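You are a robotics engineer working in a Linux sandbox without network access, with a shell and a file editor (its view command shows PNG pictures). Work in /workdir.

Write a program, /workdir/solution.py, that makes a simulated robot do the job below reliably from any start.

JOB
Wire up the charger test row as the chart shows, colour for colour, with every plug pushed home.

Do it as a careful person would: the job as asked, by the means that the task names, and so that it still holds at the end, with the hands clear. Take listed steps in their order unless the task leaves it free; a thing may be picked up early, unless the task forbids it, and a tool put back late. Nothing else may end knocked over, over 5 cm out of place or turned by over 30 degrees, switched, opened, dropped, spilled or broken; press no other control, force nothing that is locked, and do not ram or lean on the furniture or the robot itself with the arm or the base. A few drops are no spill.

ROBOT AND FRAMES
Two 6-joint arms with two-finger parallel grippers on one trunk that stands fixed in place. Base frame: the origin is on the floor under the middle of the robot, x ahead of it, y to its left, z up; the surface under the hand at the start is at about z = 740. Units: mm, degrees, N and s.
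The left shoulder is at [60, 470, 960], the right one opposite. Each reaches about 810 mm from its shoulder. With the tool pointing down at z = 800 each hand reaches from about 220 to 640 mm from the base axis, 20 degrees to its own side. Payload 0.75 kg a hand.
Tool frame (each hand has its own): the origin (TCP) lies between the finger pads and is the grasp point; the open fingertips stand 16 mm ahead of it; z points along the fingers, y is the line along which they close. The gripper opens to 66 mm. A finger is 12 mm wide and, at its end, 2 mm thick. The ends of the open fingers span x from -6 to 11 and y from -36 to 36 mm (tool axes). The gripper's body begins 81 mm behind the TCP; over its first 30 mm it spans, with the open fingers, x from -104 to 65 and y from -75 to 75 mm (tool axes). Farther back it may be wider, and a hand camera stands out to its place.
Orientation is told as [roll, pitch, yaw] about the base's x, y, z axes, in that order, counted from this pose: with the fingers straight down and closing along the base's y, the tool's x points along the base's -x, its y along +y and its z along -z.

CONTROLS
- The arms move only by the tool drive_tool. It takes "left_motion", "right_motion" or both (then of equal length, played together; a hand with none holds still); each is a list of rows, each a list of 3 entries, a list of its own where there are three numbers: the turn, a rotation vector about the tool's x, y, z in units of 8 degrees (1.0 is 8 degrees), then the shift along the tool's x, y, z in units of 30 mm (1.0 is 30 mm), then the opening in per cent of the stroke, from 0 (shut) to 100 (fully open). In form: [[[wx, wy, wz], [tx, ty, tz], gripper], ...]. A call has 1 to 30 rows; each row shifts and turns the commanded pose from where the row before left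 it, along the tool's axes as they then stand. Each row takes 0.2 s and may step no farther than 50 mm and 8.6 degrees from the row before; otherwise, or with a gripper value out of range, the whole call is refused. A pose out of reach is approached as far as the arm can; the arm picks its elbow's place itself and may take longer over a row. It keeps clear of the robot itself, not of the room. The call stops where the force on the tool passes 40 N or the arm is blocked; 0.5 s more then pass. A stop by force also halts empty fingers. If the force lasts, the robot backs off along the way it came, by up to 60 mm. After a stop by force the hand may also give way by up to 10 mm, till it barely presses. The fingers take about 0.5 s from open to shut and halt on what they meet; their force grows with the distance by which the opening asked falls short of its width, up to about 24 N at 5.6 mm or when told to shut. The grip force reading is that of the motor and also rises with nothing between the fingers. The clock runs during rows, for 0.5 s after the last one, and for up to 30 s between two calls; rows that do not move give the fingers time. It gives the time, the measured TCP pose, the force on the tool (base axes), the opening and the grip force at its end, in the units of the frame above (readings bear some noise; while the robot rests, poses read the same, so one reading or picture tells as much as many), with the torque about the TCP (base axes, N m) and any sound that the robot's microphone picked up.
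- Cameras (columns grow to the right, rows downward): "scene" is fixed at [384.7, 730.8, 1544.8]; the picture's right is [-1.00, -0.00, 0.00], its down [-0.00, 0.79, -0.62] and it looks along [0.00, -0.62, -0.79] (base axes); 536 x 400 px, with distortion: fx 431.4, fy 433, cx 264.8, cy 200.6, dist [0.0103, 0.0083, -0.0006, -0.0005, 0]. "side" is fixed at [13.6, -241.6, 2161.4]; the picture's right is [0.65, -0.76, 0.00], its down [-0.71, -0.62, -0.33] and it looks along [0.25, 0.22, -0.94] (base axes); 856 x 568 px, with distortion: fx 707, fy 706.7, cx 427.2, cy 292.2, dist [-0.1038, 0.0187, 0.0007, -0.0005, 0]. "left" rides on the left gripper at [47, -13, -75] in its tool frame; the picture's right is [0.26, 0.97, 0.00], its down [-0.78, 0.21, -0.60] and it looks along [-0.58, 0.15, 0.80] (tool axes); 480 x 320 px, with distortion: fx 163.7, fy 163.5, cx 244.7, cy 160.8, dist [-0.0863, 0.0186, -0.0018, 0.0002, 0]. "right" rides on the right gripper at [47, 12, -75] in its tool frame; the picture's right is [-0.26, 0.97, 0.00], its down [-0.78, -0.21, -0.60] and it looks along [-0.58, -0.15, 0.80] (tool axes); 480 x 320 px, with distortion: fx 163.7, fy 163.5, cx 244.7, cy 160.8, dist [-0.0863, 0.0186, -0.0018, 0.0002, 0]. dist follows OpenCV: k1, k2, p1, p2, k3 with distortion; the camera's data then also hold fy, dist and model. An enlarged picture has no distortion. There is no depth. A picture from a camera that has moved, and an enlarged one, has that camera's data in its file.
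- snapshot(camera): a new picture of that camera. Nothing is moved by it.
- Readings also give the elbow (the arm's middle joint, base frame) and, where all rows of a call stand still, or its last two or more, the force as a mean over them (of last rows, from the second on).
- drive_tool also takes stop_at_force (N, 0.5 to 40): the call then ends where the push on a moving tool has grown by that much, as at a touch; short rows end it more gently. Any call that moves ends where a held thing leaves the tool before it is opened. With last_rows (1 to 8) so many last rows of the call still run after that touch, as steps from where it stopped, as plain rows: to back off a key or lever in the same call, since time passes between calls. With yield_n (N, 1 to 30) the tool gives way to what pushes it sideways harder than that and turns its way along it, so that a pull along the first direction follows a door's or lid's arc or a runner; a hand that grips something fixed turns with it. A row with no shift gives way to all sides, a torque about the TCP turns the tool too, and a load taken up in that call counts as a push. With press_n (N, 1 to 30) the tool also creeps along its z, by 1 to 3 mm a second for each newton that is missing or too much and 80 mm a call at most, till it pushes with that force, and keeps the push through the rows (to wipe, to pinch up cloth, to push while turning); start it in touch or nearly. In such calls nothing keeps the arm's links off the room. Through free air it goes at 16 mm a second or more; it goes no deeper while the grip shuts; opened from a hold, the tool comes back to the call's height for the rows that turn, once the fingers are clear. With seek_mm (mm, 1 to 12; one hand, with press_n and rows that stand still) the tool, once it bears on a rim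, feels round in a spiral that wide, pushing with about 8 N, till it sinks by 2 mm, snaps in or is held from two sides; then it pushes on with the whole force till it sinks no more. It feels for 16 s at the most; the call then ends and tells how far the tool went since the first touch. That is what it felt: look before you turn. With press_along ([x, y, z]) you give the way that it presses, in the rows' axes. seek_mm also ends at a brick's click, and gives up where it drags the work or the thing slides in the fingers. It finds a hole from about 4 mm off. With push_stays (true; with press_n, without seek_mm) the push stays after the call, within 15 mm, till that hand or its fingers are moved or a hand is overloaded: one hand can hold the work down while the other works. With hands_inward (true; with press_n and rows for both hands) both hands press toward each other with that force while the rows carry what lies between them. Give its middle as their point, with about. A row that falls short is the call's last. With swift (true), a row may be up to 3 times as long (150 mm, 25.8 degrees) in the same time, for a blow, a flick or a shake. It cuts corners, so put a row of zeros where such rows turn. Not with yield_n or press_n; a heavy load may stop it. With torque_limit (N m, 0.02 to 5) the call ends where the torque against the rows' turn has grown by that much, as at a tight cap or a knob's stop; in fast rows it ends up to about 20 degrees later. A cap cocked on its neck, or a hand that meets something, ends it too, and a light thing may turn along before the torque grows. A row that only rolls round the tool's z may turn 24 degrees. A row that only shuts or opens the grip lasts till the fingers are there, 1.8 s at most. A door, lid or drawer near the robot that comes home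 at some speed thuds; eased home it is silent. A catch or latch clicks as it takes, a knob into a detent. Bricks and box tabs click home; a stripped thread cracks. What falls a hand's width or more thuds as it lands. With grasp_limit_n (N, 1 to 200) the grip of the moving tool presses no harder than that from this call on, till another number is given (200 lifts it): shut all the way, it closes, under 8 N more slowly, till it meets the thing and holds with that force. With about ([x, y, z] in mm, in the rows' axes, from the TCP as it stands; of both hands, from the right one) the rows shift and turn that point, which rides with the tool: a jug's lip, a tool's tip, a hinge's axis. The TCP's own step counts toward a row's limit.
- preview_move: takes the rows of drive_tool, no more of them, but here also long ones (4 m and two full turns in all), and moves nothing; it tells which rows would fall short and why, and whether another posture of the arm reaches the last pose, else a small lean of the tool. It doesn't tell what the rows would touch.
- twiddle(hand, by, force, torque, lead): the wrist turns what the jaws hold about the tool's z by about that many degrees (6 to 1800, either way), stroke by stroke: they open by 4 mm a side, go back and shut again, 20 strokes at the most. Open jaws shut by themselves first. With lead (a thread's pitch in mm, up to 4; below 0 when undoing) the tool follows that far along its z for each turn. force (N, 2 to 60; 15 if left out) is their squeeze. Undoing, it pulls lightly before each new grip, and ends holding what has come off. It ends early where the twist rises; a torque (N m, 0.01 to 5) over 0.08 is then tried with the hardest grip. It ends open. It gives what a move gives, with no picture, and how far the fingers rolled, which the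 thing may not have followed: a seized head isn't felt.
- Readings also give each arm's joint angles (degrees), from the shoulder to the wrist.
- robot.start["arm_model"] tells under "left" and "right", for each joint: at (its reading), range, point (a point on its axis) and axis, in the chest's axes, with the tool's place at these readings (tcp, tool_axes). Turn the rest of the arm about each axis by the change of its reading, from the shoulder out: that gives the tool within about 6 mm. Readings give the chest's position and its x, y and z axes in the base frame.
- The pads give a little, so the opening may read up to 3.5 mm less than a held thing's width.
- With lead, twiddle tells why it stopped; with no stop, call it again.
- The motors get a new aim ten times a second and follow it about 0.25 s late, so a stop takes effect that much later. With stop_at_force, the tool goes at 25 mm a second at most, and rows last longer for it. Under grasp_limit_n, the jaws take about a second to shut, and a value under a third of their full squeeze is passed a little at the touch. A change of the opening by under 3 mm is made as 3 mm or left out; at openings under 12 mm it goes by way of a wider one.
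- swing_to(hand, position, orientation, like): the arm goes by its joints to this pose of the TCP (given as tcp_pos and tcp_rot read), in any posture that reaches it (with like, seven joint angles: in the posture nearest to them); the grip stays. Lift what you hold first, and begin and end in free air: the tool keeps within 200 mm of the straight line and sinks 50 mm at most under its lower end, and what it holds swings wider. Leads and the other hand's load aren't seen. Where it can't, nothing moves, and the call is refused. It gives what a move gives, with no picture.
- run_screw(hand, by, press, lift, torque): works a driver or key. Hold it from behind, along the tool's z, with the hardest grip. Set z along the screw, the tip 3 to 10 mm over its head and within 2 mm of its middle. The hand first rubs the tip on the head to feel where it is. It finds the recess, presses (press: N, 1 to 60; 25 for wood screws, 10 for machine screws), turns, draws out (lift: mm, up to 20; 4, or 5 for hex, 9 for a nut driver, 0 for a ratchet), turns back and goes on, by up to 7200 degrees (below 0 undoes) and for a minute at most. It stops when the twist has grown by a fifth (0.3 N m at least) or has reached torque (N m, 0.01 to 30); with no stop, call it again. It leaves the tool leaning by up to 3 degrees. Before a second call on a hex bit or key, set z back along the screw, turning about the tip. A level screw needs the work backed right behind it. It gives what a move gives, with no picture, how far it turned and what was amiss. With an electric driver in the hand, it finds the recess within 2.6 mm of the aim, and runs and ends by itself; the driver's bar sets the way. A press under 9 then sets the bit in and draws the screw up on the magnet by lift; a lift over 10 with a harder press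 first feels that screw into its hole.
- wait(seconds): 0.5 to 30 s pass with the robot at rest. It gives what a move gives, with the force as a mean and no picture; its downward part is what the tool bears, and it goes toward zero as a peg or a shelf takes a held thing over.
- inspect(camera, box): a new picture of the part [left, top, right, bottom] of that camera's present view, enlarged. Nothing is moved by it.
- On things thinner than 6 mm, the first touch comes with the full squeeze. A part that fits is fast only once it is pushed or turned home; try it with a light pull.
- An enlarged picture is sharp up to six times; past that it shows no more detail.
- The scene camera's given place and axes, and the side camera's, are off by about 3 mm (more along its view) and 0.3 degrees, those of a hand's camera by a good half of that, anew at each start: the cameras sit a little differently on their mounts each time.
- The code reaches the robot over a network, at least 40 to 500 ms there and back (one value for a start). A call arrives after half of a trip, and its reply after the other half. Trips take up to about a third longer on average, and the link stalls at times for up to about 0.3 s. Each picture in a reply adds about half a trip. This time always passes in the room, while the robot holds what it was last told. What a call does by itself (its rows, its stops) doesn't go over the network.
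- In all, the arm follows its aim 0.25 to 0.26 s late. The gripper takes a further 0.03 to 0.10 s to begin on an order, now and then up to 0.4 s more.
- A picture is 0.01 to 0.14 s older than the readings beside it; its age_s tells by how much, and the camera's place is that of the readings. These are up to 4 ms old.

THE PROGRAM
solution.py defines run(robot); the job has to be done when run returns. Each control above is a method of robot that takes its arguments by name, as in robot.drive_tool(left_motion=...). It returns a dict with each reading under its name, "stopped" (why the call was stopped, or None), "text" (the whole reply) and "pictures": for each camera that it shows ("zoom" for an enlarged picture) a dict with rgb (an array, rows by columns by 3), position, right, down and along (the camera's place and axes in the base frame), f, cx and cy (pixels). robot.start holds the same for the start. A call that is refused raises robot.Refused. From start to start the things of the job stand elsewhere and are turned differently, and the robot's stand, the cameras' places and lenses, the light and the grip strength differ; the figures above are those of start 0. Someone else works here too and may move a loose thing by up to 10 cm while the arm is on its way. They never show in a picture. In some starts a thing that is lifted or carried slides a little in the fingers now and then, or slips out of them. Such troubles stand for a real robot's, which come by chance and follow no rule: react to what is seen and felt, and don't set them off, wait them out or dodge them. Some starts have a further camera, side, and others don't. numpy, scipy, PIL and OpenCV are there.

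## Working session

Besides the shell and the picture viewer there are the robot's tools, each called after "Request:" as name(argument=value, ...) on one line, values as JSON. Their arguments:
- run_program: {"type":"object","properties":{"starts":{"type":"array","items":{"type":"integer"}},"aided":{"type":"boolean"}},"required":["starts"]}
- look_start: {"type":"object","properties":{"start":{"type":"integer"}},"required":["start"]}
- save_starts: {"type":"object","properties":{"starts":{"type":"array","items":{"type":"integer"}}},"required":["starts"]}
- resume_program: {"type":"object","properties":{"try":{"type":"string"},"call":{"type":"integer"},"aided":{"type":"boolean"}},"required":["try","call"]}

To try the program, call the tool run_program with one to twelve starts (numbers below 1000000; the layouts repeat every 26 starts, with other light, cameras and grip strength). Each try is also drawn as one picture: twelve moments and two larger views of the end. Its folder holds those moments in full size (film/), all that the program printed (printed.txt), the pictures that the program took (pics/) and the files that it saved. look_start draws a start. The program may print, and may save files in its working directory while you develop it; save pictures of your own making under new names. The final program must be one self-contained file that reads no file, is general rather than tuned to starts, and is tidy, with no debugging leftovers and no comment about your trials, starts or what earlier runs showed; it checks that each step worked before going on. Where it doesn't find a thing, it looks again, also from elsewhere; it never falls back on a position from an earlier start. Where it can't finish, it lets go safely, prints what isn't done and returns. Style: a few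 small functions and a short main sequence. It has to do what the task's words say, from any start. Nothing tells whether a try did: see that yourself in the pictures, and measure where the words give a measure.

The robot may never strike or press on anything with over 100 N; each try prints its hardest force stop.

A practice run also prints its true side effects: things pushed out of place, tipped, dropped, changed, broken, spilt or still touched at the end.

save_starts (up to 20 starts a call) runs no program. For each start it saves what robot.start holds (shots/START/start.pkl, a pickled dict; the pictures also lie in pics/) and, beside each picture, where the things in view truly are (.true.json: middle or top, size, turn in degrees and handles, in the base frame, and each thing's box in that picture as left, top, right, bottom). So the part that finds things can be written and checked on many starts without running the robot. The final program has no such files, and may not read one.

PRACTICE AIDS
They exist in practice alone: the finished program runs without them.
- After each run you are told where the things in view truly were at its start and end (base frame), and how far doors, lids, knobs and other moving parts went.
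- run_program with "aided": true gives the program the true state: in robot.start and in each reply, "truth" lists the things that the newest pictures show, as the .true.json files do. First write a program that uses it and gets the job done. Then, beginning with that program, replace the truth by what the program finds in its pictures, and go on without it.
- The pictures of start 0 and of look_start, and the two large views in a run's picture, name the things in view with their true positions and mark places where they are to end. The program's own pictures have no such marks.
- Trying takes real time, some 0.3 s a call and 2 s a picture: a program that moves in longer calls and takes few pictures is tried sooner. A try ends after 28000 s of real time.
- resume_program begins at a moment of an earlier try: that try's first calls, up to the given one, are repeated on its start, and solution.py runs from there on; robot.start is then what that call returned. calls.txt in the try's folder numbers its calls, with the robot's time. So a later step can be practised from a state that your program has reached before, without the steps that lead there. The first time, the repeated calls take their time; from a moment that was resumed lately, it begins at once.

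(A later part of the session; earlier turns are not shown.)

```bash
cd /workdir && sed -n 1,520p src/job.py
```

```text
# ---------------------------------------------------------------- planning

MOST_TRIES = 26                                         # for one socket
WEDGE = 6.0                                             # an opening that neither pinches nor gathers cords
PINCH = 16.0                                            # the opening with which the fingers come down around a cord
Job = namedtuple('Job', 'colour socket plug hoist')     # hoist: None, or how the lead is lifted clear and laid anew
Hoist = namedtuple('Hoist', 'arm spot')                 # spot is where the held plug is at the end of that
Way = namedtuple('Way', 'cost kind arm tilt held')      # held is the pose of what is taken in the tool's frame
NO_WAY = Way(np.inf, None, None, None, None)


def cheapest(ways):
    return min([NO_WAY, *ways], key=first)


def jaws(colour, held=np.eye(4)):
    """The opening with which the fingers come down around a plug's body, or its neck if it is to be held there."""
    return PINCH if apply(inverse(held), 12 * Z)[0] < NECK + 4 else 2 * half_size(colour)[1] + 11


@lru_cache(None)
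def hold(tilt, roll=0, along=-1, depth=4.8, yaw=0):
    """A plug's pose in the tool's frame: the hand leans back by tilt and aside by roll,
    and its fingertips reach depth below the plug's axis."""
    axes = euler(roll, 0, 0) @ euler(0, -tilt, yaw) @ FINGERS_DOWN
    lowest = (corners((-6.2, -12, 16.3), (6.2, 12, 16.3)) @ axes.T)[:, 2].min()
    return inverse(pose(along * X - axes[:, 2] * (lowest + depth) / axes[2, 2], axes))


def is_in_socket(plug):
    return plug[2, 3] > 22 and plug[0, 3] > -TIP - 3


def unrolled(plug):
    return rolled(plug, -roll_of(plug))


def twist(held, period=180):
    """How far the pads are rolled about a held plug's axis from lying flat on its sides."""
    return wrapped(np.degrees(np.arctan2(held[1, 2], held[1, 1])), period)


def tilt_of(held):
    return np.degrees(np.arctan2(held[2, 0], -held[0, 0]))


def upright(held, colour):
    """Of the poses in which a held plug looks the same, the one with its top toward the hand."""
    return min((rolled(held, roll) for roll in range(0, 360, period(colour))), key=lambda T: T[0, 0] * T[1, 1])


def misfit(held, colour, opening):
    """How far the opening of the fingers is from what they would read on a plug held like this."""
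    return abs(3 + 2 * (half_size(colour) - 2) @ abs(held[1, :3]) - opening)


def pinched(held, colour, opening):
    """The poses that a plug may have once the pads have shut on it, the likeliest first."""
    ahead = unit(held[:3, 0] * [1, 0, 1])
    held = pose(held[:3, 3] * [1, 0, 1], turn(np.cross(held[:3, 0], ahead)) @ held[:3, :3])
    flat = round(twist(held, 90))
    poses = [upright(rolled(held, roll), colour) for roll in {0, flat, flat + 90 * (colour in USB)}]
    return sorted(poses, key=lambda T: misfit(T, colour, opening))


class Cell:
    """The robot and what is known of its workplace."""

    def __init__(self, robot):
        self.calibration = Calibration()
        self.arms = [Arm(robot, side, self.calibration) for side in ('left', 'right')]
        self.bench = None           # mapped once the row is found
        self.wired = set()
        self.hanging = []           # jobs for plugs that are in their sockets but not home
        self.tries = Counter()      # by socket, and failed pushes by socket and arm
        self.fumbles = Counter()    # failed picks in a row, by socket
        self.turns = Counter()      # the way in which a plug was last turned over, by socket
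        self.tugs, self.reseats = Counter(), Counter()
        self.repushed = set()       # sockets whose plug was pushed again and has not been seen home since
        self.snarled = set()        # sockets where that did not help, so that a cord may be in the way
        self.visited = {colour: [] for colour in LEADS}         # where each lead has been taken from
        self.active = self.lead = None
        self.on_top = False         # whether the lead in work is known to lie on top of all others

    @property
    def row(self):
        return self.arms[0].errors[0]

    @property
    def obstacles(self):
        return BOXES + [(socket - np.array([42, 9, 7]), socket + np.array([0, 9, 7])) for socket in self.wired]

    def heard(self, sound):
        return sum(arm.sounds.count(sound) for arm in self.arms)

    def open_sockets(self, colour):
        return [socket for socket in CHART[colour] if socket not in self.wired]

    def slack(self, colour, points):
        """How much of a lead is left over when it runs from its wired ends to points."""
        used = [45 + apart(points, end - 45 * X) for end in set(CHART[colour]) & self.wired]
        return lead_length(colour) - sum(used) if used else np.full(points.shape[:-1], 1000.0)

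    def room(self, T, opening):
        """The gap between the fixed things and the hand at a pose or on its way down to it."""
        points = apply(T, hand_points(opening))
        low = points[points[:, 2] < 100]
        near = low[low[:, 0] > -60]
        return min(apply(self.row, low)[:, 0].min(initial=np.inf) - STAND[1][0],
                   points[hand_points(opening)[:, 2] < -10, 2].min() - 4,
                   *(gap_to(near, *box) for box in self.obstacles))

    def effort(self, arm, T, opening, margin=4.0):
        """The cost of bringing a hand down to a pose: infinite if it can't get there."""
        cost = arm.strain(T) + 0.3 * arm.strain(raised(T, 70))
        room = self.room(T, opening) if cost < np.inf else 0
        return cost + max(0, margin + 4 - room) / 6 if room > margin else np.inf

    def use(self, arm):
        """Give one arm the room over the bench."""
        if self.active not in (None, arm):
            self.active.park()
        self.active = arm
        return arm

    def note(self, view):
        """Put a view on the map. What looks like a finished lead beyond its reach is a shadow."""
        self.bench.paint(view, self.row, self.obstacles)
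        for colour in LEADS:
            if not self.open_sockets(colour):
                own = self.bench.own(colour)
                own[own] = self.slack(colour, Bench.POINTS[own]) < -50
                self.bench.cells[own] = BARE


def best_roll(cell, arm, held, colour, socket):
    """Cost and roll of the easiest way to push a held plug into its socket."""
    opening, plumb = 2 * half_size(colour)[1] + 4, -twist(held)
    rolls = [0] if colour in USB else plumb + np.array([0, -12, 12, -24, 24])
    efforts = [cell.effort(arm, seated(socket, roll) @ inverse(held), opening, margin=0.5) for roll in rolls]
    return min((effort + abs(roll - plumb) / 30, roll) for effort, roll in zip(efforts, rolls))


def insertions(cell, colour, socket):
    """The hands and holds with which a socket can be served, if not far worse than the best."""
    ways = []
    for arm, tilt in product(cell.arms, (20, 25, 30, 35, 39)):
        cost = best_roll(cell, arm, hold(tilt), colour, socket)[0] + 1.5 * cell.tries[socket, arm]
        ways.append(Way(cost + abs(tilt - 31) / 25, 'insert', arm, tilt, hold(tilt)))
    return [way for way in ways if way.cost < cheapest(ways).cost + 1.2]


def hand_of(job):
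    """1 for the left socket of a lead, -1 for its right one."""
    return 1 if job.socket == CHART[job.colour][0] else -1


def loops(cell, job, yaw):
    """Whether the short turn of a plug that points away from the row to a heading would put a loop in its cord."""
    start = hand_of(job) * heading(job.plug)
    return (start < -135 and not job.hoist and cell.tries[job.socket] < 5) & (hand_of(job) * yaw < start + 180)


def direct_way(cell, job, ways):
    """The easiest of these ways for a plug as it lies. A rolled one is taken high up, with the hand rolled too."""
    roll, options = roll_of(job.plug), []
    leans = {0, int(np.clip(roll / 2, -24, 24)) * (abs(roll) > 8)}
    shallow = abs(roll) > 8 or cell.bench.clutter(job.colour, job.plug) > 0.02
    for way, lean in product(ways, leans):
        held = hold(way.tilt, lean, depth=2.5 + abs(lean) / 5) if shallow else way.held
        T = unrolled(job.plug) @ inverse(held)
        effort = cell.effort(way.arm, T, jaws(job.colour))
        winds = effort < 2.5 and not job.hoist and way.arm.winds(T, seated(job.socket) @ inverse(way.held))
        if effort < 2.5 and abs(roll - lean) < 27 and not winds:
            options.append(way._replace(cost=way.cost + 0.5 * effort + abs(roll - lean) / 20, held=held))
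    return cheapest(options)


def staging_way(cell, colour, plug, arms):
    """The easiest grasp of any kind. Among other leads the fingertips stay above their cords."""
    along = min((-1, -7, 6), key=lambda along: cell.bench.clutter(colour, plug, along) + abs(along + 1) / 150)
    depth = 2.0 if cell.bench.clutter(colour, plug, along) > 0.02 else 4.8
    ways, best = [], (roll_of(plug) if abs(roll_of(plug)) < 52 else wrapped(roll_of(plug), 90)) / 2
    for arm, tilt, roll, yaw in product(arms, (5, 20, 35), (0, -12, 12, -22, 22), (0, 180)):
        held = hold(tilt, roll, along, max(depth, min(5.5, abs(roll) / 4)), yaw)
        cost = cell.effort(arm, unrolled(plug) @ inverse(held), jaws(colour))
        ways.append(Way(cost + abs(roll - best) / 15 + yaw / 120 + abs(tilt - 20) / 60, 'stage', arm, tilt, held))
    return cheapest(ways)


def turning_way(cell, job):
    """The easiest grasp at the round neck of a plug on its side, with the hand rolled so that it can lay it flat.
    A plug that has rolled back is turned the other way."""
    ways = []
    for arm, tilt, roll, yaw in product(cell.arms, (0, 10, 20), (-32, -24, 24, 32), (0, 180)):
        held = hold(-tilt if yaw else tilt, roll, NECK, 3 + abs(roll) / 5 + tilt / 10, yaw)
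        left = abs(wrapped(roll_of(job.plug) - roll, 180))
        cost = cell.effort(arm, unrolled(job.plug) @ inverse(held), PINCH) if left < 80 else np.inf
        again = twist(held) * cell.turns[job.socket] > 0
        ways.append(Way(cost + left / 15 + abs(tilt - 10) / 30 + 2.5 * again, 'turn', arm, tilt, held))
    return cheapest(way for way in ways if way.cost < 9.5)


def plan(cell, job):
    """How to take a plug: straight for its socket if that can be done, else to lay it somewhere better."""
    clear = cell.bench.clutter(job.colour, job.plug) < 0.04 + 0.025 * cell.tries[job.socket]
    way, arms = NO_WAY, [job.hoist.arm] if job.hoist else cell.arms
    if clear and cell.fumbles[job.socket] % 4 < 2 and not loops(cell, job, 0):
        way = direct_way(cell, job, [way for way in insertions(cell, job.colour, job.socket) if way.arm in arms])
    if job.colour in USB and abs(roll_of(job.plug)) > 50 and cell.fumbles[job.socket] % 4 < 2:
        way = turning_way(cell, job)
    return way if way.kind else staging_way(cell, job.colour, job.plug, arms)


def may_tug(cell, job):
    return not is_in_socket(job.plug) and cell.tugs[job.socket] < 2 + cell.tries[job.socket] // 4


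def is_buried(cell, job):
    """Whether a plug lies under another lead, or has proved too hard to take where it is."""
    patience = 0 if cell.bench.neighbours(job.colour, job.plug) else 2
    return cell.bench.cover(job.colour, job.plug) > 0.07 or cell.fumbles[job.socket] > patience


def tugging_way(cell, colour, point, known):
    """A way to pinch a lead's cord near a point, where no other lies, and the piece of cord that it is for.
    The piece must also lie on a known track: one that shows in the same place from two sides is not in the air."""
    bench, pieces = cell.bench, []
    shunned = [(end, 110) for end in set(CHART[colour]) & cell.wired] + [(T[:3, 3], 35) for T in bench.plugs(colour)]
    foreign, track = bench.foreign(colour), cv2.dilate(np.uint8(known), np.ones((3, 3)))
    lattices = [np.outer(size, np.linspace(-1, 1, 19)) for size in ((9, 11), (22, 18))]
    for piece in bench.cord_pieces(colour):
        near, far = (bench.share(foreign, piece, *lattice) for lattice in lattices)
        if near < 0.02 and all(distance(piece[:3, 3], place) > radius for place, radius in shunned):
            strayed = 1 - bench.share(track, piece, np.linspace(-10, 10, 11), [0])
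            tried = sum(distance(piece[:3, 3], place) < 25 for place in cell.visited[colour])
            pieces.append((distance(piece[:3, 3], point) / 40 + 8 * far + 3 * strayed + 1.5 * tried, piece))
    best = NO_WAY, None
    for cost, piece in sorted(pieces, key=first):
        if cost > best[0].cost:
            break
        for arm, tilt, roll, yaw in product(cell.arms, (2, 12), (0, -14, 14), (0, 180)):
            held = hold(tilt, roll, 0, CORD, yaw)
            total = cost + cell.effort(arm, piece @ inverse(held), PINCH) + abs(roll) / 10 + tilt / 30
            if total < best[0].cost:
                best = Way(total, 'tug', arm, tilt, held), piece
    return best


def trailed(start, goals, end):
    """Where a plug comes to lie (x, y, yaw) when its cord is drawn straight from a start to each of these goals."""
    trail, ends = distance(start[:2], end[:2]), np.tile(end[:2], (len(goals), 1))
    for pinch in np.linspace(start[:2], goals[:, :2], 12):
        ahead = unit(ends - pinch)
        ends = pinch + ahead * np.minimum(trail, np.linalg.norm(ends - pinch, axis=1, keepdims=True))
    return np.c_[ends, np.degrees(np.arctan2(ahead[:, 1], ahead[:, 0]))]


def tug_shift(cell, job, way, piece, end):
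    """The level shift of a pinched piece of cord that best draws the lead's end to an open place."""
    start, colour = piece[:3, 3], job.colour
    shifts = np.array([size * euler(0, 0, angle) @ X for size, angle in product(range(40, 161, 20), range(0, 360, 15))])
    goals = start + shifts
    places = trailed(start, goals, end)
    drawn = apart(places, end)
    swing = wrapped(places[:, 2] - np.degrees(np.arctan2(*(end - start)[1::-1])))
    path = np.linspace(np.r_[start[:2], 0], np.c_[goals[:, :2], places[:, 2]], 10)
    crossed = np.mean([crowding(cell, colour, step) for step in path], axis=0)
    costs = (25 * crowding(cell, colour, places) + (8 * crossed + 0.3) * np.linalg.norm(shifts, axis=1) / 60
             + np.maximum(0, 45 - drawn) / 8 + np.maximum(0, abs(places[:, 0] + 160) - 50) / 20 + (swing / 70) ** 2
             + abs(places[:, 1] - job.socket[1]) / 400)
    allowed = (abs(goals[:, 0] + 155) < 85) & (cell.slack(colour, goals) > distance(start, end) + 20)
    best = np.inf, np.zeros(3)
    for cost, shift in sorted(zip(costs[allowed], shifts[allowed]), key=first):
        if cost < best[0]:
            effort = cell.effort(way.arm, pose(shift + 10 * Z) @ piece @ inverse(way.held), PINCH)
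            best = min(best, (cost + effort / 2, shift), key=first)
    return best[1]


def crowding(cell, colour, places):
    """How much of the room that a plug and the fingers need at these places is taken by other leads."""
    return cell.bench.shares(cell.bench.foreign(colour), places, np.linspace(-24, 28, 14), np.linspace(-30, 30, 16))


def staging_spots(cell, job):
    """Costs and poses of places within the lead's reach where a plug might be laid, the cheapest first.
    A cord keeps a sharp bend, so the plug should point away from where its cord comes from.
    A lead that no socket holds must not bow out over the bench's edge."""
    colour, socket, plug, hoist = job
    places = np.array(list(product(range(-240, -90, 20), range(-440, 441, 20), range(-90, 91, 30))), float)
    places = places[cell.slack(colour, places) > 60]
    shift, trail = (places[:, :2] - apply(plug, -back * X)[:2] for back in (0, 400 if hoist else 120))
    shift, swing = np.linalg.norm(shift, axis=1), wrapped(places[:, 2] - heading(plug))
    bend = swing - wrapped(np.degrees(np.arctan2(trail[:, 1], trail[:, 0])) - heading(plug))
    tried = sum(np.exp(-(apart(places, place) / 40) ** 2) for place in cell.visited[colour])
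    idle = (shift < 35) & (abs(swing) < 25) & (hoist is None)
    tail = places[:, 0] - 60 - 80 * np.cos(np.radians(places[:, 2]))
    perilous = np.maximum(0, EDGE + 20 - tail) * (len(cell.open_sockets(colour)) == 2)
    costs = (25 * crowding(cell, colour, places) + shift / 200 + (bend / 90) ** 2 + 2 * idle + 0.4 * tried
             + apart(places, socket) / 300 + abs(places[:, 2]) / 200 + perilous / 12
             + 4 * loops(cell, job, places[:, 2]))
    return [(costs[i], lying(*places[i])) for i in np.argsort(costs)[:1500]]


def release_pose(spot, held, colour, lean):
    """The tool's pose that lays a held plug on a spot with the hand rolled by lean."""
    T = rolled(spot, lean - twist(held)) @ inverse(held)
    points = hand_points(jaws(colour, held))
    heights = apply(T, points)[:, 2] - 8 * (points[:, 2] < -10)
    return raised(T, 2.5 - min(heights.min(), underside(T @ held, colour) + 1))


def unhandy(cell, job, spot, ways):
    """A cost for the chance that a plug laid on a spot can't go straight to its socket by one of these ways."""
    jobs = (job._replace(plug=spot @ pose(axes=euler(0, 0, off)), hoist=None) for off in (0, -20, 20))
    return 0.9 * sum(direct_way(cell, turned, ways).cost >= cheapest(ways).cost + 1.2 for turned in jobs)


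def staging_pose(cell, job, arm, held):
    """The tool's pose that lays a held plug flat where it can go straight to its socket, or the next best thing."""
    colour, lean, ways = job.colour, twist(held), insertions(cell, job.colour, job.socket)
    start = release_pose(lying(*job.plug[:2, 3], heading(job.plug)), held, colour, 0)
    least, best = np.inf, start
    for cost, spot in staging_spots(cell, job):
        for most, extra in ((45, 0), (20, min(abs(lean) - 20, 25) / 10))[:1 + (abs(lean) > 20)]:
            if cost + extra < least:
                T = release_pose(spot, held, colour, np.clip(lean, -most, most))
                if cell.effort(arm, T, jaws(colour, held), margin=6) < 2 and not arm.winds(start, T):
                    least, best = min((least, best), (cost + extra + unhandy(cell, job, spot, ways), T), key=first)
    return best


def aloft(arm, held, point, yaw, pitch, turns=(0, -20, 20)):
    """Cost and pose of the tool that holds a plug at a point most easily, about in a direction and tipped up."""
    grip, options = inverse(rolled(held, -twist(held))), []
    for aside, extra in product(turns, (0, -20, 20, 35)):
        T = pose(point, euler(0, -max(0, pitch + extra), yaw + aside)) @ grip
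        options.append((arm.strain(T) + abs(aside) / 40 + abs(extra) / 40, T))
        if options[0][0] < 0.5:
            break
    return min(options, key=first)


def peeling(arm, held, colour, end):
    """Costs and tool poses along the arc on which a held plug peels its lead off the bench, toward the other end.
    It keeps so far from the edge that a lead which slips falls on the bench."""
    plug, length, turns = arm.tool @ held, lead_length(colour), (0, -30, 30, -60, 60, -90, 90, -135, 135)
    feet = np.maximum(np.linspace(end, plug[:3, 3], 11)[1:] * [1, 1, 0], [EDGE + 110, -np.inf, 0])
    tops = [aloft(arm, held, foot + (length + 35) * Z, heading(plug), 40, turns) for foot in feet]
    best = np.argmin([cost + i / 2 for i, (cost, _) in enumerate(tops)])
    out, yaw = feet[-1] - feet[best], heading(tops[best][1] @ held)
    return [aloft(arm, held, feet[best] + np.cos(angle) * out + np.sin(angle) * (length - 45) * Z,
                  heading(plug) + wrapped(yaw - heading(plug)) * angle / 2, 40 * np.sin(angle), turns)
            for angle in np.radians((25, 55))] + [tops[best]]


def paying_out(arm, held, colour, spot):
    """Costs and tool poses along the arc on which a hanging lead is laid straight behind a spot for its held plug."""
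    radius = lead_length(colour) - 35
    yield aloft(arm, held, apply(spot, [-radius, 0, radius + 70]), heading(spot), 40)
    for angle in (*np.radians((85, 60, 38)), np.arcsin(100 / radius)):
        point = apply(spot, radius * np.array([np.cos(angle) - 1, 0, np.sin(angle)]))
        yield aloft(arm, held, point, heading(spot), 40 * np.sin(angle))


def laying_sites(cell, job, direct):
    """Costs and poses of both plugs for the lines on which a hanging lead might be laid, the cheapest first."""
    colour, socket, _, _ = job
    length, (other,) = lead_length(colour) - 5, set(CHART[colour]) - {socket}
    ends = np.array(list(product(range(-225, -50, 15), range(-540, 541, 20), range(40, 141, 10))), float)
    ends[:, 2] *= np.sign(other[1] - socket[1])
    angles = np.radians(ends[:, 2])
    spots = ends - np.c_[length * np.cos(angles), length * np.sin(angles), np.full(len(ends), 180)]
    inside = np.all([(abs(p[:, 0] + 142) < 90) & (abs(p[:, 1]) < 550)
                     & (apply(cell.row, p * [1, 1, 0])[:, 0] > STAND[1][0] + 45) for p in (ends, spots)], axis=0)
    ends, spots = ends[inside], spots[inside]
    drag = np.maximum(0, apart(ends, socket - 70 * X) - (length - 55))
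    perilous = sum(np.maximum(0, EDGE + 115 - p[:, 0]) for p in (ends, spots))
    costs = (25 * crowding(cell, colour, ends) + (0 if direct else 10) * crowding(cell, colour, spots) + drag / 40
             + apart(ends, other) / 300 + (apart(spots, socket) / 200) ** 2 + perilous / 50)
    return [(costs[i], lying(*spots[i]), lying(*ends[i])) for i in np.argsort(costs)[:1500]]


def best_laying(cell, job, way):
    """Cost and spot of the held plug for the best line to lay a hanging lead on, with its other plug at hand."""
    other = job._replace(socket=(set(CHART[job.colour]) - {job.socket}).pop())
    ways, best, tried = insertions(cell, job.colour, other.socket), (np.inf, None), 0
    for cost, spot, end in laying_sites(cell, job, way.kind == 'insert'):
        if cost > best[0] or tried == 30:
            break
        arc = paying_out(way.arm, way.held, job.colour, spot)
        if all(effort < 2 for effort, _ in arc):
            best, tried = min(best, (cost + unhandy(cell, other, end, ways), spot), key=first), tried + 1
    return best


def hoisting_job(cell, jobs, sockets):
    """The best job that lifts a lead clear by one of these plugs and takes it toward one of these sockets, or None."""
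    colour, options = jobs[0].colour, []
    for (_, _, plug, _), arm, socket in product(jobs, cell.arms, sockets):
        job = Job(colour, socket, plug, Hoist(arm, None))
        way = plan(cell, job)
        if way.kind:
            tried = sum(distance(plug[:3, 3], place) < 25 for place in cell.visited[colour])
            options.append((way.cost + 2.5 * (way.kind != 'insert') + 1.5 * tried + cell.tries[socket] / 2
                            + 10 * cell.bench.clutter(colour, plug) + 20 * cell.bench.cover(colour, plug), job, way))
    best = np.inf, None
    for cost, job, way in sorted(options, key=first):
        if cost < best[0]:
            more, spot = best_laying(cell, job, way)
            log('   hoist?', job.socket[1], job.plug[:2, 3], way.arm.side, way.kind, round(cost, 1), round(more, 1), spot is not None and pp(spot))  #D
            best = min(best, (cost + more, job._replace(hoist=Hoist(way.arm, spot))), key=first)
    return best[1]


def loose_ends(cell, colour):
    """A job for each loose plug of a lead on the map, else one without a plug for each open socket."""
    sockets = cell.open_sockets(colour)
    plugs = cell.bench.plugs(colour)[:len(sockets)] if sockets else []
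    middle = np.mean([plug[1, 3] for plug in plugs]) if len(plugs) > 1 else None
    lefts = [plug[1, 0] > 0 if middle is None else plug[1, 3] > middle for plug in plugs]
    jobs = [Job(colour, sockets[0 if is_left else -1], plug, None) for plug, is_left in zip(plugs, lefts)]
    jobs = jobs or [Job(colour, socket, None, None) for socket in sockets]
    return [job for job in jobs if cell.tries[job.socket] < MOST_TRIES]


def pull(job):
    """How far a plug's way to its socket draws its lead along. Below 0 it folds the cord back."""
    return (job.socket[1] - job.plug[1, 3]) * hand_of(job)


def covered(cell, colour):
    """How much of the loose leads lies where a lead's loop will."""
    (left, right), bench, front = np.array(CHART[colour])[:, 1], cell.bench, -200 if colour in LONG else -150

    def inside(points):
        return (points[..., 0] > front) & (right - 30 < points[..., 1]) & (points[..., 1] < left + 30)

    loose = [other for other in LEADS if other != colour and cell.open_sockets(other)]
    return sum((0.4 if other in LONG else 1) * (min(1, (bench.traced(other) & inside(bench.POINTS)).sum() / 60)
               + sum(inside(plug[:3, 3]) for plug in bench.plugs(other))) for other in loose)


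def next_lead(cell):
    """The lead to go on with: a begun one, else the one that will cover least of the others. The long ones go last."""
    def cost(colour):
        sockets = cell.open_sockets(colour)
        tried = max(0, sum(cell.tries[socket] for socket in sockets) - 4)
        return (8 * len(sockets) - (3 + 3 * cell.on_top) * (colour == cell.lead) + 4 * (colour in LONG)
                + covered(cell, colour) + 1.5 * tried + 2 * (not cell.bench.plugs(colour)))

    return min((colour for colour in LEADS if loose_ends(cell, colour)), key=cost, default=None)


def needs_hoist(cell, job):
    """Whether a loose lead may lie under another, or its other plug is over the edge or would be dragged far."""
    colour, plugs = job.colour, cell.bench.plugs(job.colour)[:2]
    drag = max(distance(plug[:3, 3], job.socket - 70 * X) for plug in plugs) - lead_length(colour)
    under = colour not in LONG or any(cell.bench.touches(colour, other) for other in LEADS if other not in LONG)
    dangles = len(plugs) < 2 and cell.bench.overhangs(colour)
    return len(cell.open_sockets(colour)) == 2 and (drag > 80 or dangles or under and not cell.on_top)


def fresh_start(cell, job):
    """For a plug that resists everything else: the job that unplugs its lead and hoists it anew, or None."""
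    wired = set(CHART[job.colour]) & cell.wired
    if not wired or cell.tries[job.socket] % 8 < 7 and job.socket not in cell.snarled:
        return None
    cell.snarled.discard(job.socket)
    cell.tries[job.socket] += 1
    cell.wired -= wired
    hoisting = hoisting_job(cell, [Job(job.colour, end, seated(end), None) for end in wired], wired)
    if hoisting is None:
        cell.wired |= wired
    return hoisting


def next_job(cell, colour):
    """The end of a lead to go on with, and how."""
    def cost(job):
        by_stand = (cell.row @ job.plug)[0, 3] < STAND[1][0] + 40
        return (10 * cell.bench.clutter(colour, job.plug) - job.plug[0, 3] / 60 + 1.5 * by_stand
                + 1.5 * max(0, cell.tries[job.socket] - 3) - max(0, pull(job)) / 60)

    jobs = loose_ends(cell, colour)
    job = jobs[0] if jobs[0].plug is None else min(jobs, key=cost)
    if job.plug is not None and needs_hoist(cell, job):
        return hoisting_job(cell, jobs, CHART[colour]) or job
    return fresh_start(cell, job) or job


# ---------------------------------------------------------------- looking

VIEWPOINTS = ((-110, 280, 5, 0), (-110, 170, 30, -20), (-120, 330, 25, -60), (-130, 220, 20, 50),
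              (-150, 250, 15, 20), (-140, 360, 10, -30), (-160, 140, 25, 0))        # x, y, tilt and yaw of the left hand


def row_guesses(robot):
    """Score and pose in the base frame of the row as each camera shows it, those that most agree on first."""
    found = []
    for camera, picture in robot.start['pictures'].items():
        if camera == 'side': continue  #D
        box = [0, 0, *picture['rgb'].shape[1::-1]]
        found.append(find_row(View(robot.inspect(camera=camera, box=box)['pictures']['zoom'])))
        log('row', camera, found[-1][0], pp(found[-1][1]))  #D

    def backing(guess):
        return guess[0] ** 2 + sum(score ** 2 for score, row in found if distance(row[:3, 3], guess[1][:3, 3]) < 60)

    return sorted(found, key=backing, reverse=True)


def calibrate(cell, row):
    """Show each hand's camera a guessed row from several sides, and learn from that. False if it isn't there."""
    cell.calibration.restart(row)
    sightings = []
    for arm, side in zip(cell.arms, (1, -1)):
```

```bash
cd /workdir && sed -n 520,1110p src/job.py
```

```text
    for arm, side in zip(cell.arms, (1, -1)):
        postures = [arm.solve(pose([x, side * y, 125], euler(0, -tilt, side * yaw) @ FINGERS_DOWN))
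                    for x, y, tilt, yaw in VIEWPOINTS]
        for q in [q for q in postures if q is not None][:6]:
            cell.use(arm).travel(q)
            sightings.append((arm, arm.look(balance=True)))
    return cell.calibration.learn(sightings, row)


def get_bearings(cell, robot):
    """Find the row and the errors of both arms, and begin the map of the bench. False if the row isn't found."""
    for _ in range(2):
        for _, row in row_guesses(robot):
            stand_back(cell)
            if attempt(cell, calibrate, row):
                cell.bench = Bench(cell.row)
                return True
        stand_back(cell)
    return False


def overlook(cell, point, zoom, height=290):
    """Look at a point from above, with the hand that gets there more easily, and note what lies there."""
    views = []
    for arm, tilt, aside in product(cell.arms, (5, -10, 20, -25), (0, 0.3, -0.2)):
        sight = np.array([-np.tan(np.radians(tilt + 7)), aside if arm.side == 'left' else -aside, 1])
        camera, axes = point + height * sight, euler(0, -tilt, 0) @ FINGERS_DOWN
        T = pose(camera - axes @ arm.camera[:3, 3], axes)
        blocked = hidden(point[None] - 12 * X, unit(sight)[None], cell.row, BOXES)[0] or camera[0] > -10
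        cost = arm.strain(T) + 5 * blocked + 3 * abs(aside) + abs(tilt - 5) / 30 + 0.5 * (arm is not cell.active)
        views.append((cost, arm, T))
    _, arm, T = min(views, key=first)
    cell.bench.stale[cell.bench.within(point, 30)] = False
    cell.use(arm).grip = 66.0
    arm.travel(arm.posture(T))
    view = arm.look(point, zoom, balance=True)
    cell.calibration.update(arm, view)
    cell.note(view)
    rec_view(arm, view, ('survey', point)); log('  look', point, arm.side); show(view, 'survey', row=True)  #D
    return view


def survey(cell, colour=None):
    """Look over the bench: all of it, or until a plug of this colour turns up."""
    while not (colour and cell.bench.plugs(colour)):
        point = cell.bench.stalest(colour)
        if point is None:
            break
        attempt(cell, overlook, point, 1.7)


def fresh_job(cell):
    """The next job, chosen on a map that is up to date: all over for a new lead, along the cord for a begun one."""
    if cell.hanging:
        return cell.hanging.pop()
    while True:
        colour = next_lead(cell)
        if colour is None:
            return None
        point = cell.bench.stalest() if len(cell.open_sockets(colour)) == 2 else None
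        point = cell.bench.stalest(colour, reach=12) if point is None else point
        if point is None:
            cell.lead, cell.on_top = colour, cell.on_top and colour == cell.lead
            return next_job(cell, colour)
        attempt(cell, overlook, point, 1.7)


def sight_plug(view, colour, guesses, reach, least=10):
    """A loose plug's pose as its outline in a view gives it, or None if the fit has not the least merit asked."""
    guesses = [(inverse(view.pose) @ plug, handicap) for plug, handicap in guesses]
    covariance = spread([reach, reach, 2], np.array([2.2, 1.8, 2.2]) * reach)
    fit = fit_plug(view, colour, guesses, covariance, reach, view.likeness(colour))
    seen = view.pose @ fit.pose
    log('  sight', colour, pp(seen), fit.found, round(fit.share, 2), 'merit', round(fit.merit, 1), 'under', round(underside(seen, colour), 1))  #D
    show(view, 'sight_' + colour, plug=(colour, fit.pose))  #D
    if fit.merit < least or fit.share < 0.45 + least / 100:
        return None
    sight = view.pose[:3, 3] - seen[:3, 3]
    seen = pose(sight / sight[2] * max(0, -underside(seen, colour))) @ seen
    return rolled(unrolled(seen), wrapped(roll_of(seen), period(colour)))


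def look_closely(cell, way, target):
    """A picture of a place from where the hand will come down on it."""
    arm = cell.use(way.arm)
    arm.grip = WEDGE
    arm.travel(arm.shifted(arm.posture(target @ inverse(way.held)), 75 * Z))
    view = arm.look(target[:3, 3], 2.2, balance=True)
    cell.note(view)
    rec_view(arm, view, ('close', target))  #D
    return view


def examine(cell, job):
    """Look again at a plug that is on the map. Gives its pose, taken as level, or None if there is none."""
    colour, plug, way = job.colour, job.plug, plan(cell, job)
    view = look_closely(cell, way, plug) if way.kind else overlook(cell, plug[:3, 3], 3.0)
    eye = view.pose[:3, 3]
    near = [other for other in cell.bench.plugs(colour) if distance(other[:3, 3], plug[:3, 3]) < 25]
    plug = near[0] if near else plug
    reverse = [(T @ pose(axes=euler(0, 0, 180)), handicap + 1) for T, handicap in resting_poses(plug, colour, eye)]
    seen = sight_plug(view, colour, [*resting_poses(plug, colour, eye), *reverse[::5]], 4)
    if seen is None:
        cell.bench.mistaken += [(colour, other[:3, 3]) for other in near[:1]]
        return None
    return pose(seen[:3, 3], euler(roll_of(seen), 0, heading(seen)))


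def sight_held(arm, colour, held, slack):
    """A picture of the plug in the fingers, and its pose there: None if it is not as it should be."""
    view = arm.look((arm.tool @ held)[:3, 3] + 8 * X, 4)
    rec_view(arm, view, ('held', colour, held, slack))  #D
    guesses = []
    for T, pitch in product(pinched(held, colour, arm.opening)[:2], (0, -9, 9, -18, 18)):
        guess = pose(T[:3, 3], euler(0, pitch, 0) @ T[:3, :3])
        end_on = 45 < tilt_of(guess) < 90       # the plug's back alone fits such a pose too well
        guesses.append((inverse(arm.camera) @ guess, abs(pitch) / 8 + misfit(guess, colour, arm.opening) + 15 * end_on))
    likeness = np.maximum(view.likeness(colour), view.sheen(guesses[0][0]))
    fit = fit_plug(view, colour, guesses, spread([slack, 1.5, slack], [2 * slack, 2 * slack, 1]), slack, likeness)
    log('  held', colour, pp(arm.camera @ fit.pose), fit.found, round(fit.share, 2), 'merit', round(fit.merit, 1), 'open', arm.opening, 'moved', between(held, arm.camera @ fit.pose) * [1, 1, 1, 57, 57, 57])  #D
    view.plug = (colour, fit.pose)  #D
    return view, arm.camera @ fit.pose if fit.found >= 8 and fit.share > 0.45 else None


def sight_seated(view, colour, socket):
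    """The pose of the plug in a socket, be it home or hanging there askew, or None if there is none."""
    rolls = (0,) if colour in USB else (0, -30, 30)
    plugs = [(pose(-out * X) @ seated(socket, roll), 0) for out, roll in product((0, 5), rolls)]
    plugs += [(pose(socket, euler(0, pitch, yaw)) @ pose(-(BODY + 6) * X), 6)
              for pitch, yaw in product((0, -18), (0, -14, 14, -28, 28))]
    guesses = [(inverse(view.pose) @ plug, handicap) for plug, handicap in plugs]
    likeness = view.likeness(colour, ['grey'] * (colour == 'black'))
    fit = fit_plug(view, colour, guesses, spread([3, 2, 0.8], [8, 2, 4]), 3, likeness)
    log('CHECK', colour, socket, fit.found, round(fit.share, 2), (view.pose @ fit.pose)[:3, 3] - seated(socket)[:3, 3], rpyof(view.pose @ fit.pose))  #D
    return view.pose @ fit.pose if fit.found > 15 and fit.share > 0.45 else None


def is_straight(cell, socket, plug):
    """Whether a plug in a socket is square to its box. A slant that a refit has not cured is less likely to be real."""
    return abs(heading(plug)) < 6.5 + 1.5 * cell.reseats[socket]


def is_home(cell, socket, plug):
    """Whether a plug's body sits against its box. A gap that a firm push has not closed is less likely to be real."""
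    least = -0.9 - 0.4 * min(cell.reseats[socket], 3)
    return plug is not None and apply(plug, BODY * X)[0] > least and is_straight(cell, socket, plug)


def check_socket(cell, colour, socket, glimpse=None):
    """Look closely at a socket and note whether its plug is home, only part way in or gone. False if it is gone.
    A glimpse of the plug from farther off has a say in how deep it sits."""
    plug = sight_seated(overlook(cell, socket - 14 * X, 4, height=170), colour, socket)
    if plug is not None and glimpse is not None:
        plug[0, 3] += np.clip((glimpse[0, 3] - plug[0, 3]) / 2, -1, 1)
    if is_home(cell, socket, plug):
        cell.wired.add(socket)
        cell.repushed.discard(socket)
    else:
        if socket in cell.wired or plug is not None: log('LOST', colour, socket, plug is not None and round(plug[0, 3] + BODY, 1))  #D
        cell.wired.discard(socket)
        cell.bench.disturb(colour, np.array(socket))
        if plug is not None and cell.tries[socket] < MOST_TRIES:
            cell.hanging.append(Job(colour, socket, rolled(unrolled(plug), wrapped(roll_of(plug), 90)), None))
    return plug is not None


def check_row(cell):
    """Look at every plug that was pushed in, box by box, and more closely if in doubt."""
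    for middle in sorted((*STATIONS, SUPPLY, METER), reverse=cell.active.side == 'left'):
        ends = [(colour, end) for colour in LEADS for end in CHART[colour]
                if end in cell.wired and abs(end[1] - middle) < 70]
        if ends:
            view = overlook(cell, np.mean([end for _, end in ends], axis=0) - 22 * X, 2.2, height=200)
            rec_view(cell.active, view, ('check', ends))  #D
            for colour, socket in ends:
                plug = sight_seated(view, colour, socket)
                if is_home(cell, socket, plug):
                    cell.repushed.discard(socket)
                else:
                    check_socket(cell, colour, socket, plug)
    return True


# ---------------------------------------------------------------- handling

def lower(glide, give=1.2):
    """Bring a gliding hand down onto its target or onto what is in the way. Gives how far above the target it ends."""
    free = None
    for _ in range(10):
        error = glide.error
        if error[2] < give and np.hypot(*error[:2]) < 2.5:
            break
        glide.step(-error * [1, 1, min(1, max(3, 0.55 * error[2]) / max(error[2], 1e-6))], gain=0.5)
        log('    l', glide.error, glide.push, glide.arm.force)  #D
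        if free is None or glide.error[2] < error[2] - 1.5:
            free = glide.lead, glide.push[2], glide.arm.force[2]
        elif glide.push[2] < free[1] - 3.5 or glide.arm.force[2] > free[2] + 10 or np.linalg.norm(glide.arm.force) > 27:
            glide.lead = free[0]
            glide.step(np.zeros(3))
            break
    log('  lowered', glide.error, glide.push)  #D
    return glide.error[2]


def dive(way, plug, opening):
    """Go to just over a plug with the jaws nearly shut, so that they part the cords that hang there, and open them."""
    way.arm.grip = WEDGE
    Glide(way.arm, 10 * Z, plug @ inverse(way.held), 24 * rolled(plug, twist(way.held))[:3, 2])
    way.arm.set_grip(opening)


def lift(arm, held, colour, neighbours=()):
    """Lift a gripped plug. Gives its pose in the tool's frame, and whether that is sure.
    If one of its neighbours comes up with it, it is put back."""
    start = arm.tool
    arm.shift(25 * Z, 50 * Z - 20 * (start @ held)[:3, 0])
    if arm.opening < 7:
        raise Setback('the fingers are empty')
    view, seen = sight_held(arm, colour, held, 2.5)
    show(view, 'lifted_' + colour, plug=view.plug)  #D
    sighted = inverse(arm.camera) @ (held if seen is None else seen)
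    if any(rides_on(view, sighted, colour, other) for other in neighbours):
        lower(Glide(arm, held[:3, 3], start, 14 * Z), give=2)
        raise Setback('another lead has come up with the plug')
    if seen is None or misfit(seen, colour, arm.opening) > 1.8:
        return pinched(held, colour, arm.opening)[0], False
    arm.calibration.centre(arm, sighted[:3, 3])
    return upright(arm.camera @ sighted, colour), True


def grasp(cell, way, colour, plug):
    """Come down around a plug, as a last look shows it, and grip it. Gives the glide and the hold."""
    arm, opening = cell.use(way.arm), jaws(colour, way.held)
    dive(way, unrolled(plug), opening)
    view = arm.look(plug[:3, 3], 3.5)
    seen = sight_plug(view, colour, [(plug, -2), *resting_poses(plug, colour, view.pose[:3, 3])], 3, least=3)
    if seen is None or abs(wrapped(roll_of(seen) - roll_of(plug), period(colour))) > 30:
        raise Setback('the plug is not as it was')
    pitch = -np.degrees(np.arcsin(seen[2, 0]))
    goals = [pose(seen[:3, 3], euler(0, share * pitch, heading(seen))) @ inverse(way.held) for share in (1, 0.5, 0)]
    goal = next((T for T in goals if cell.effort(arm, T, opening, margin=2) < 3.5), goals[-1])
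    glide = Glide(arm, 10 * Z, goal, 15 * Z)
    if lower(glide) > 6:
        raise Setback('something is under the fingers')
    arm.close()
    return glide, inverse(arm.tool) @ seen


def pick(cell, job, way):
    """Take a plug up from the bench or out of a socket. Gives its pose in the fingers, and whether that is sure."""
    colour, socket, plug, _ = job
    neighbours = cell.bench.neighbours(colour, plug) if may_tug(cell, job) else ()
    cell.fumbles[socket] += 1
    cell.visited[colour].append(plug[:3, 3])
    _, held = grasp(cell, way, colour, plug)
    cell.bench.disturb(colour, plug[:3, 3])
    if is_in_socket(plug):
        cell.wired.discard(socket)
        way.arm.shift(-22 * unit(plug[:3, 0] * [1, 1, 0]), pace=5)
    held, sure = lift(way.arm, held, colour, neighbours)
    cell.fumbles[socket] = 0
    return held, sure


def is_askew(held, wanted):
    step = between(wanted, held)
    return abs(twist(held)) > 7 or abs(np.degrees(step[4])) > 12 or tilt_of(held) > 43 or step[2] < -2.8


def settle(arm, held, wanted, colour, spot):
    """Press a plug that is askew in the fingers flat on the bench under a light grip, and take it firmly again."""
    log('  settle', pp(spot), 'twist', twist(held), 'step', between(wanted, held) * [1, 1, 1, 57, 57, 57])  #D
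    goal = spot @ inverse(wanted)
    glide = Glide(arm, 10 * Z, raised(goal, max(0, -underside(goal @ held, colour))), 12 * Z)
    lower(glide)
    arm.set_grip(0, force=4)
    try:
        for force in (4, 7, 10, 13):
            glide.press(-force * Z)
            if apply(arm.tool, 10 * Z)[2] < apply(goal, 10 * Z)[2]:
                break
    finally:
        arm.set_grip(0)
    tool = arm.tool
    return lift(arm, inverse(tool) @ lying(*(tool @ held)[:2, 3], heading(spot)), colour)[0]


def let_go(arm, opening):
    """Take the strain off the hand, open it and lift it away."""
    arm.relax()
    arm.set_grip(min(66, opening))
    back = -20 * arm.tool[:3, 2]
    arm.shift(back, back + 45 * Z)


def lay_down(cell, job, arm, held):
    goal = staging_pose(cell, job._replace(plug=rolled(unrolled(arm.tool @ held), roll_of(job.plug))), arm, held)
    log('  lay down', pp(goal @ held), 'twist', twist(held))  #D
    lower(Glide(arm, held[:3, 3], goal, 14 * Z), give=1.5)
    let_go(arm, jaws(job.colour, held))
    view = arm.look((goal @ held)[:3, 3], 1.6, balance=True)
    cell.note(view)
    show(view, 'laid_' + job.colour)  #D


def hoist(cell, job, arm, held):
    """Lift a lead by its held plug till it hangs free of all others, and lay it straight on top of them."""
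    colour, plugs = job.colour, cell.bench.plugs(job.colour)
    end = plugs[0][:3, 3] if plugs else cell.bench.lost_end(colour, job.plug[:3, 3])
    cell.bench.cells[cell.bench.own(colour)] = BARE
    for arc in (peeling(arm, held, colour, end), paying_out(arm, held, colour, job.hoist.spot)):
        arm.move(*(arm.posture(T) for cost, T in arc if cost < np.inf), pace=25)
        log('  hoisted', pp(arm.tool @ held), arm.force); film(cell)  #D
    cell.on_top = True


def turn_over(cell, job, way):
    """Take a plug that lies on its side by the neck and lay it flat."""
    cell.fumbles[job.socket] += 1
    _, held = grasp(cell, way, job.colour, job.plug)
    cell.bench.disturb(job.colour, job.plug[:3, 3])
    log('  opening', way.arm.opening); show(way.arm.look(job.plug[:3, 3], 3), 'pinch')  #D
    if not 0.3 < way.arm.opening < 8:
        raise Setback('the fingers have not got the neck')
    way.arm.shift(30 * Z)
    cell.fumbles[job.socket] = 0
    cell.turns[job.socket] = np.sign(twist(way.held))
    lay_down(cell, job, way.arm, upright(held, job.colour))


def tug(cell, job, end, point):
    """Draw a lead's end to an open place by its cord, taking that near a point. False if no piece of it is free."""
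    colour = job.colour
    cell.tugs[job.socket] += 1
    known = cell.bench.own(colour)
    way, piece = tugging_way(cell, colour, point, known)
    if way.kind:
        look_closely(cell, way, piece)
        way, piece = tugging_way(cell, colour, piece[:3, 3], known)
    if not way.kind:
        log('  no tug')  #D
        return False
    arm, shift = cell.use(way.arm), tug_shift(cell, job, way, piece, end)
    log('  tug', colour, pp(piece), way.arm.side, way.cost, 'by', shift); showmap(cell)  #D
    cell.visited[colour].append(piece[:3, 3])
    arm.grip = PINCH
    lower(Glide(arm, 10 * Z, raised(piece, -2.5) @ inverse(way.held), 24 * Z), give=0)
    arm.set_grip(0)
    log('  opening', arm.opening); show(arm.look(piece[:3, 3], 3), 'pinch')  #D
    cell.bench.disturb(colour, end)
    if not 0.3 < arm.opening < 4.5:
        raise Setback('the fingers have not got one cord')
    arm.shift(20 * Z, shift + 20 * Z, shift + 10 * Z)
    let_go(arm, PINCH)
    cell.fumbles[job.socket] = 0
    overlook(cell, np.r_[trailed(piece[:3, 3], piece[None, :3, 3] + shift, end)[0, :2], 0], 1.7)
    return True


def feed(glide, roll, advance, gain=0.4):
    """One step toward the socket, on a ramp from below that keeps the socket in the camera's sight."""
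    error = glide.error
    error = error + euler(roll, 0, 0) @ Z * np.interp(error[0] + advance, (-16, -5), (5, 0))
    glide.step(np.r_[advance, -error[1:]], gain)
    log('    g', glide.error, glide.push, glide.arm.force)  #D


def line_up(arm, held, colour, socket, roll, offset):
    """Bring the tip up to the socket, going by a picture of both. Gives the glide and the hold."""
    goal, lean = pose(socket + offset - TIP * X, euler(roll, 0, 0)), roll + twist(held)
    glide = Glide(arm, apply(held, TIP * X), goal @ inverse(held), euler(lean, 0, 0) @ [-28, 0, -5])
    for _ in range(12):
        feed(glide, lean, 3, gain=0.7)
        if glide.error[0] > -17:
            break
    view, seen = sight_held(arm, colour, held, 1.5)
    if seen is None: log('  unseen')  #D
    seen = held if seen is None else seen
    if misfit(seen, colour, arm.opening) > 4 or not 10 < tilt_of(seen) < 48:
        show(view, 'badheld_' + colour, plug=view.plug)  #D
        raise Setback('the plug has shifted in the fingers')
    view.hide(apply(inverse(arm.camera) @ seen, corners(-half_size(colour), half_size(colour))), 2)
    outline = partial(row_outline, around=socket, radius=9)
    fit = fit_edges(view, outline, view.pose, spread(1.2, 0.05), (15, 10, 6, 3, 3), 0.2)
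    shift = (fit.pose @ inverse(view.pose)) if fit.found >= 7 else np.eye(4)
    log('  socket', fit.found, round(fit.share, 2), apply(shift, socket) - socket)  #D
    view.pose = fit.pose; show(view, 'socket_' + colour, row=True, plug=view.plug)  #D
    glide.point, glide.target = apply(seen, TIP * X), apply(inverse(shift), socket + offset)
    return glide, seen


def enter(glide, lean):
    """Centre the tip before the socket and feed it in until it meets resistance. True if that is inside."""
    for step in range(22):
        depth, off = glide.error[0], np.linalg.norm(glide.error[1:])
        if depth > -3.2 and off < 0.3 + 0.04 * step:
            break
        feed(glide, lean, np.interp(depth, (-7, -4, -2, 0), (2.2, 1.2, 0, -1)))
    free = glide.lead
    for _ in range(7):
        feed(glide, lean, 1.5)
        if glide.error[0] > 2.5:
            break
    glide.lead = free
    if glide.error[0] > -3:
        glide.press(6 * X)
    log('  entered', glide.error)  #D
    return glide.error[0] > 2.5


def press_home(glide):
    """Push straight on, ever harder, till the plug is heard to snap in. Shoulder and elbow take turns at the end.
    False if the tip turns out to be caught on the socket's rim."""
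    snaps = glide.arm.sounds.count('snap')
    for force, resting in zip((12, 16, 20, 23, 25, 27, 29, 31, 33, 35), (None,) * 4 + (1, 2) * 3):
        if glide.arm.sounds.count('snap') > snaps or glide.error[0] > 18:
            break
        if glide.error[0] < (2 if force < 20 else 4.3):
            return False
        with suppress(Setback):
            glide.press(force * X, resting)
    return True


def reseat(cell, job, way):
    """Grip a plug that has come part way out of its socket and push it in again."""
    glide, held = grasp(cell, way, job.colour, job.plug)
    glide.point, glide.target, glide.lead = apply(held, TIP * X), np.array(job.socket), np.zeros(3)
    press_home(glide)
    cell.repushed.add(job.socket)
    log('RESEATED', job.colour, job.socket)  #D
    let_go(way.arm, jaws(job.colour) - 2)


def insert(cell, job, arm, held):
    """Carry a held plug to its socket and push it home. Gives its last pose in the fingers."""
    colour, socket, _, _ = job
    cost, roll = best_roll(cell, arm, held, colour, socket)
    log('  insert cost', cost, 'roll', roll)  #D
    if cost == np.inf:
        raise Setback('no way to the socket with this hold')
    arm.travel(arm.above(arm.posture(pose(socket - (TIP + 28) * X, euler(roll, 0, 0)) @ inverse(held))), pace=25)
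    cell.calibration.update(arm, arm.look())
    snaps, offsets, pushes = cell.heard('snap'), [0 * Z, Z, -Z, Y, -Y], 0
    for _ in range(6):
        glide, seen = line_up(arm, held, colour, socket, roll, offsets[0])
        askew, held = np.degrees(np.linalg.norm(between(held, seen)[3:])), seen
        if askew < 5:
            offsets = offsets[1:] + offsets[:1]
            with suppress(Setback):
                if enter(glide, roll + twist(held)):
                    pushes += press_home(glide)
        if cell.heard('snap') > snaps:
            cell.wired.add(socket)
            cell.repushed.discard(socket)
            log('HOME', colour, socket)  #D
            return held
        arm.relax()
        arm.shift(-(12 + max(0, glide.error[0])) * X, pace=4)
        if pushes == 2:
            break
    cell.tries[socket, arm] += 1
    log('  FAILED')  #D
    return held


def carry(cell, job, way):
    """Take a plug to its socket if the way and the grasp allow it, else lay it down where it is handier."""
    arm, colour, plug = way.arm, job.colour, job.plug
    held, sure = pick(cell, job, way)
    try:
        if way.kind == 'insert' and abs(twist(held)) < 50 and (not sure or is_askew(held, hold(way.tilt))):
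            spot = lying(min(plug[0, 3], -45), plug[1, 3], heading(plug))
            held = settle(arm, held, hold(way.tilt), colour, spot)
        if job.hoist:
            hoist(cell, job, arm, held)
        if way.kind == 'insert' and misfit(held, colour, arm.opening) < 2:
            held = insert(cell, job, arm, held)
    except Setback:
        log('  SETBACK', sys.exc_info()[1])  #D
        if arm.opening < 7:
            raise
    if job.socket in cell.wired:
        let_go(arm, jaws(colour) - 2)
    else:
        lay_down(cell, job, arm, held)


def prepare_spot(cell, job, way):
    """Look afresh at where the plug is likely to be laid down."""
    held = upright(rolled(way.held, roll_of(job.plug)), job.colour)
    for _ in range(3):
        spot = (staging_pose(cell, job, way.arm, held) @ held)[:3, 3] * [1, 1, 0]
        if cell.bench.stale[cell.bench.within(spot, 35)].mean() < 0.2:
            break
        overlook(cell, spot, 1.7)


def look_for(cell, job):
    """Search the bench and the socket for a plug that is not on the map, and draw its lead out if it doesn't show."""
    survey(cell, job.colour)
    if not cell.bench.plugs(job.colour):
        cell.tries[job.socket] += 1 if cell.bench.traced(job.colour).any() else 6
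        end = cell.bench.lost_end(job.colour, np.mean(CHART[job.colour], axis=0))
        if not check_socket(cell, job.colour, job.socket):
            tug(cell, job, end, end)


def work_on(cell, job):
    """Bring a plug one step nearer to being home in its socket."""
    colour, socket, plug, _ = job
    log('JOB', colour, socket, plug is not None and pp(plug), job.hoist and ('HOIST', job.hoist.arm.side, pp(job.hoist.spot)), 'try', cell.tries[socket], 't', max(a.reply['time'] for a in cell.arms), 'call', REC['n'])  #D
    if plug is None:
        return look_for(cell, job)
    plug = plug if is_in_socket(plug) else examine(cell, job)
    if plug is None:
        return
    job = job._replace(plug=plug)
    way = plan(cell, job)
    log('  plan', way.kind, way.arm and way.arm.side, round(way.cost, 2), way.kind and (way.tilt, round(twist(way.held))), 'lies', rpyof(job.plug)[0], 'clutter', round(100 * cell.bench.clutter(colour, job.plug)), round(100 * cell.bench.cover(colour, job.plug)))  #D
    cell.tries[socket] += 1
    if is_in_socket(plug):
        cell.wired.add(socket)      # so that it is checked again, whatever happens now
        square = is_straight(cell, socket, plug) and plug[0, 0] > 0.96
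        cell.reseats[socket] += not job.hoist
        if way.kind and not job.hoist and square:
            if socket not in cell.repushed:
                return reseat(cell, job, way)
            cell.snarled.add(socket)
            way = staging_way(cell, colour, plug, cell.arms)
    elif not way.kind or may_tug(cell, job) and is_buried(cell, job):
        if tug(cell, job, plug[:3, 3], apply(plug, -55 * X)):
            return
    if way.kind in ('stage', 'turn') and not job.hoist:
        prepare_spot(cell, job, way)
    if way.kind:
        (turn_over if way.kind == 'turn' else carry)(cell, job, way)


def attempt(cell, step, *arguments):
    """Do a step. If it goes wrong, free the hand and give None."""
    try:
        return step(cell, *arguments)
    except Setback:
        log('  SETBACK outer', sys.exc_info()[1])  #D
        for _ in range(2 * bool(cell.active)):
            with suppress(Setback):
                return let_go(cell.active, cell.active.opening + 10)


def wire_up(cell):
    """Work until a last look finds nothing left to do. The row is also checked whenever a plug is heard to pop out."""
    checked, pops = False, 0
    for _ in range(160):
        job = fresh_job(cell) if cell.heard('pop') == pops else None
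        if job:
            checked = False
            attempt(cell, work_on, job)
        elif checked and cell.heard('pop') == pops:
            break
        else:
            pops = cell.heard('pop')
            checked = attempt(cell, check_row)
        rec_save()  #D
        if time.time() - T0 > 4500: break  #D


def stand_back(cell):
    for arm in cell.arms:
        cell.active = arm
        attempt(cell, lambda _: arm.park())
    cell.active = None


def report(cell):
    for colour in LEADS:
        if cell.open_sockets(colour):
            print(f'Not done: {len(cell.open_sockets(colour))} plug(s) of the {colour} lead are not home.')


def run(robot):
    record(robot)  #D
    cell = Cell(robot)
    if get_bearings(cell, robot):
        survey(cell)
        showmap(cell)  #D
        wire_up(cell)
        stand_back(cell)
    report(cell)
    log('END', len(cell.wired), {c: cell.open_sockets(c) for c in LEADS if cell.open_sockets(c)}, 'real', time.time() - T0)  #D
    final_pictures(robot, cell); rec_save()  #D
```

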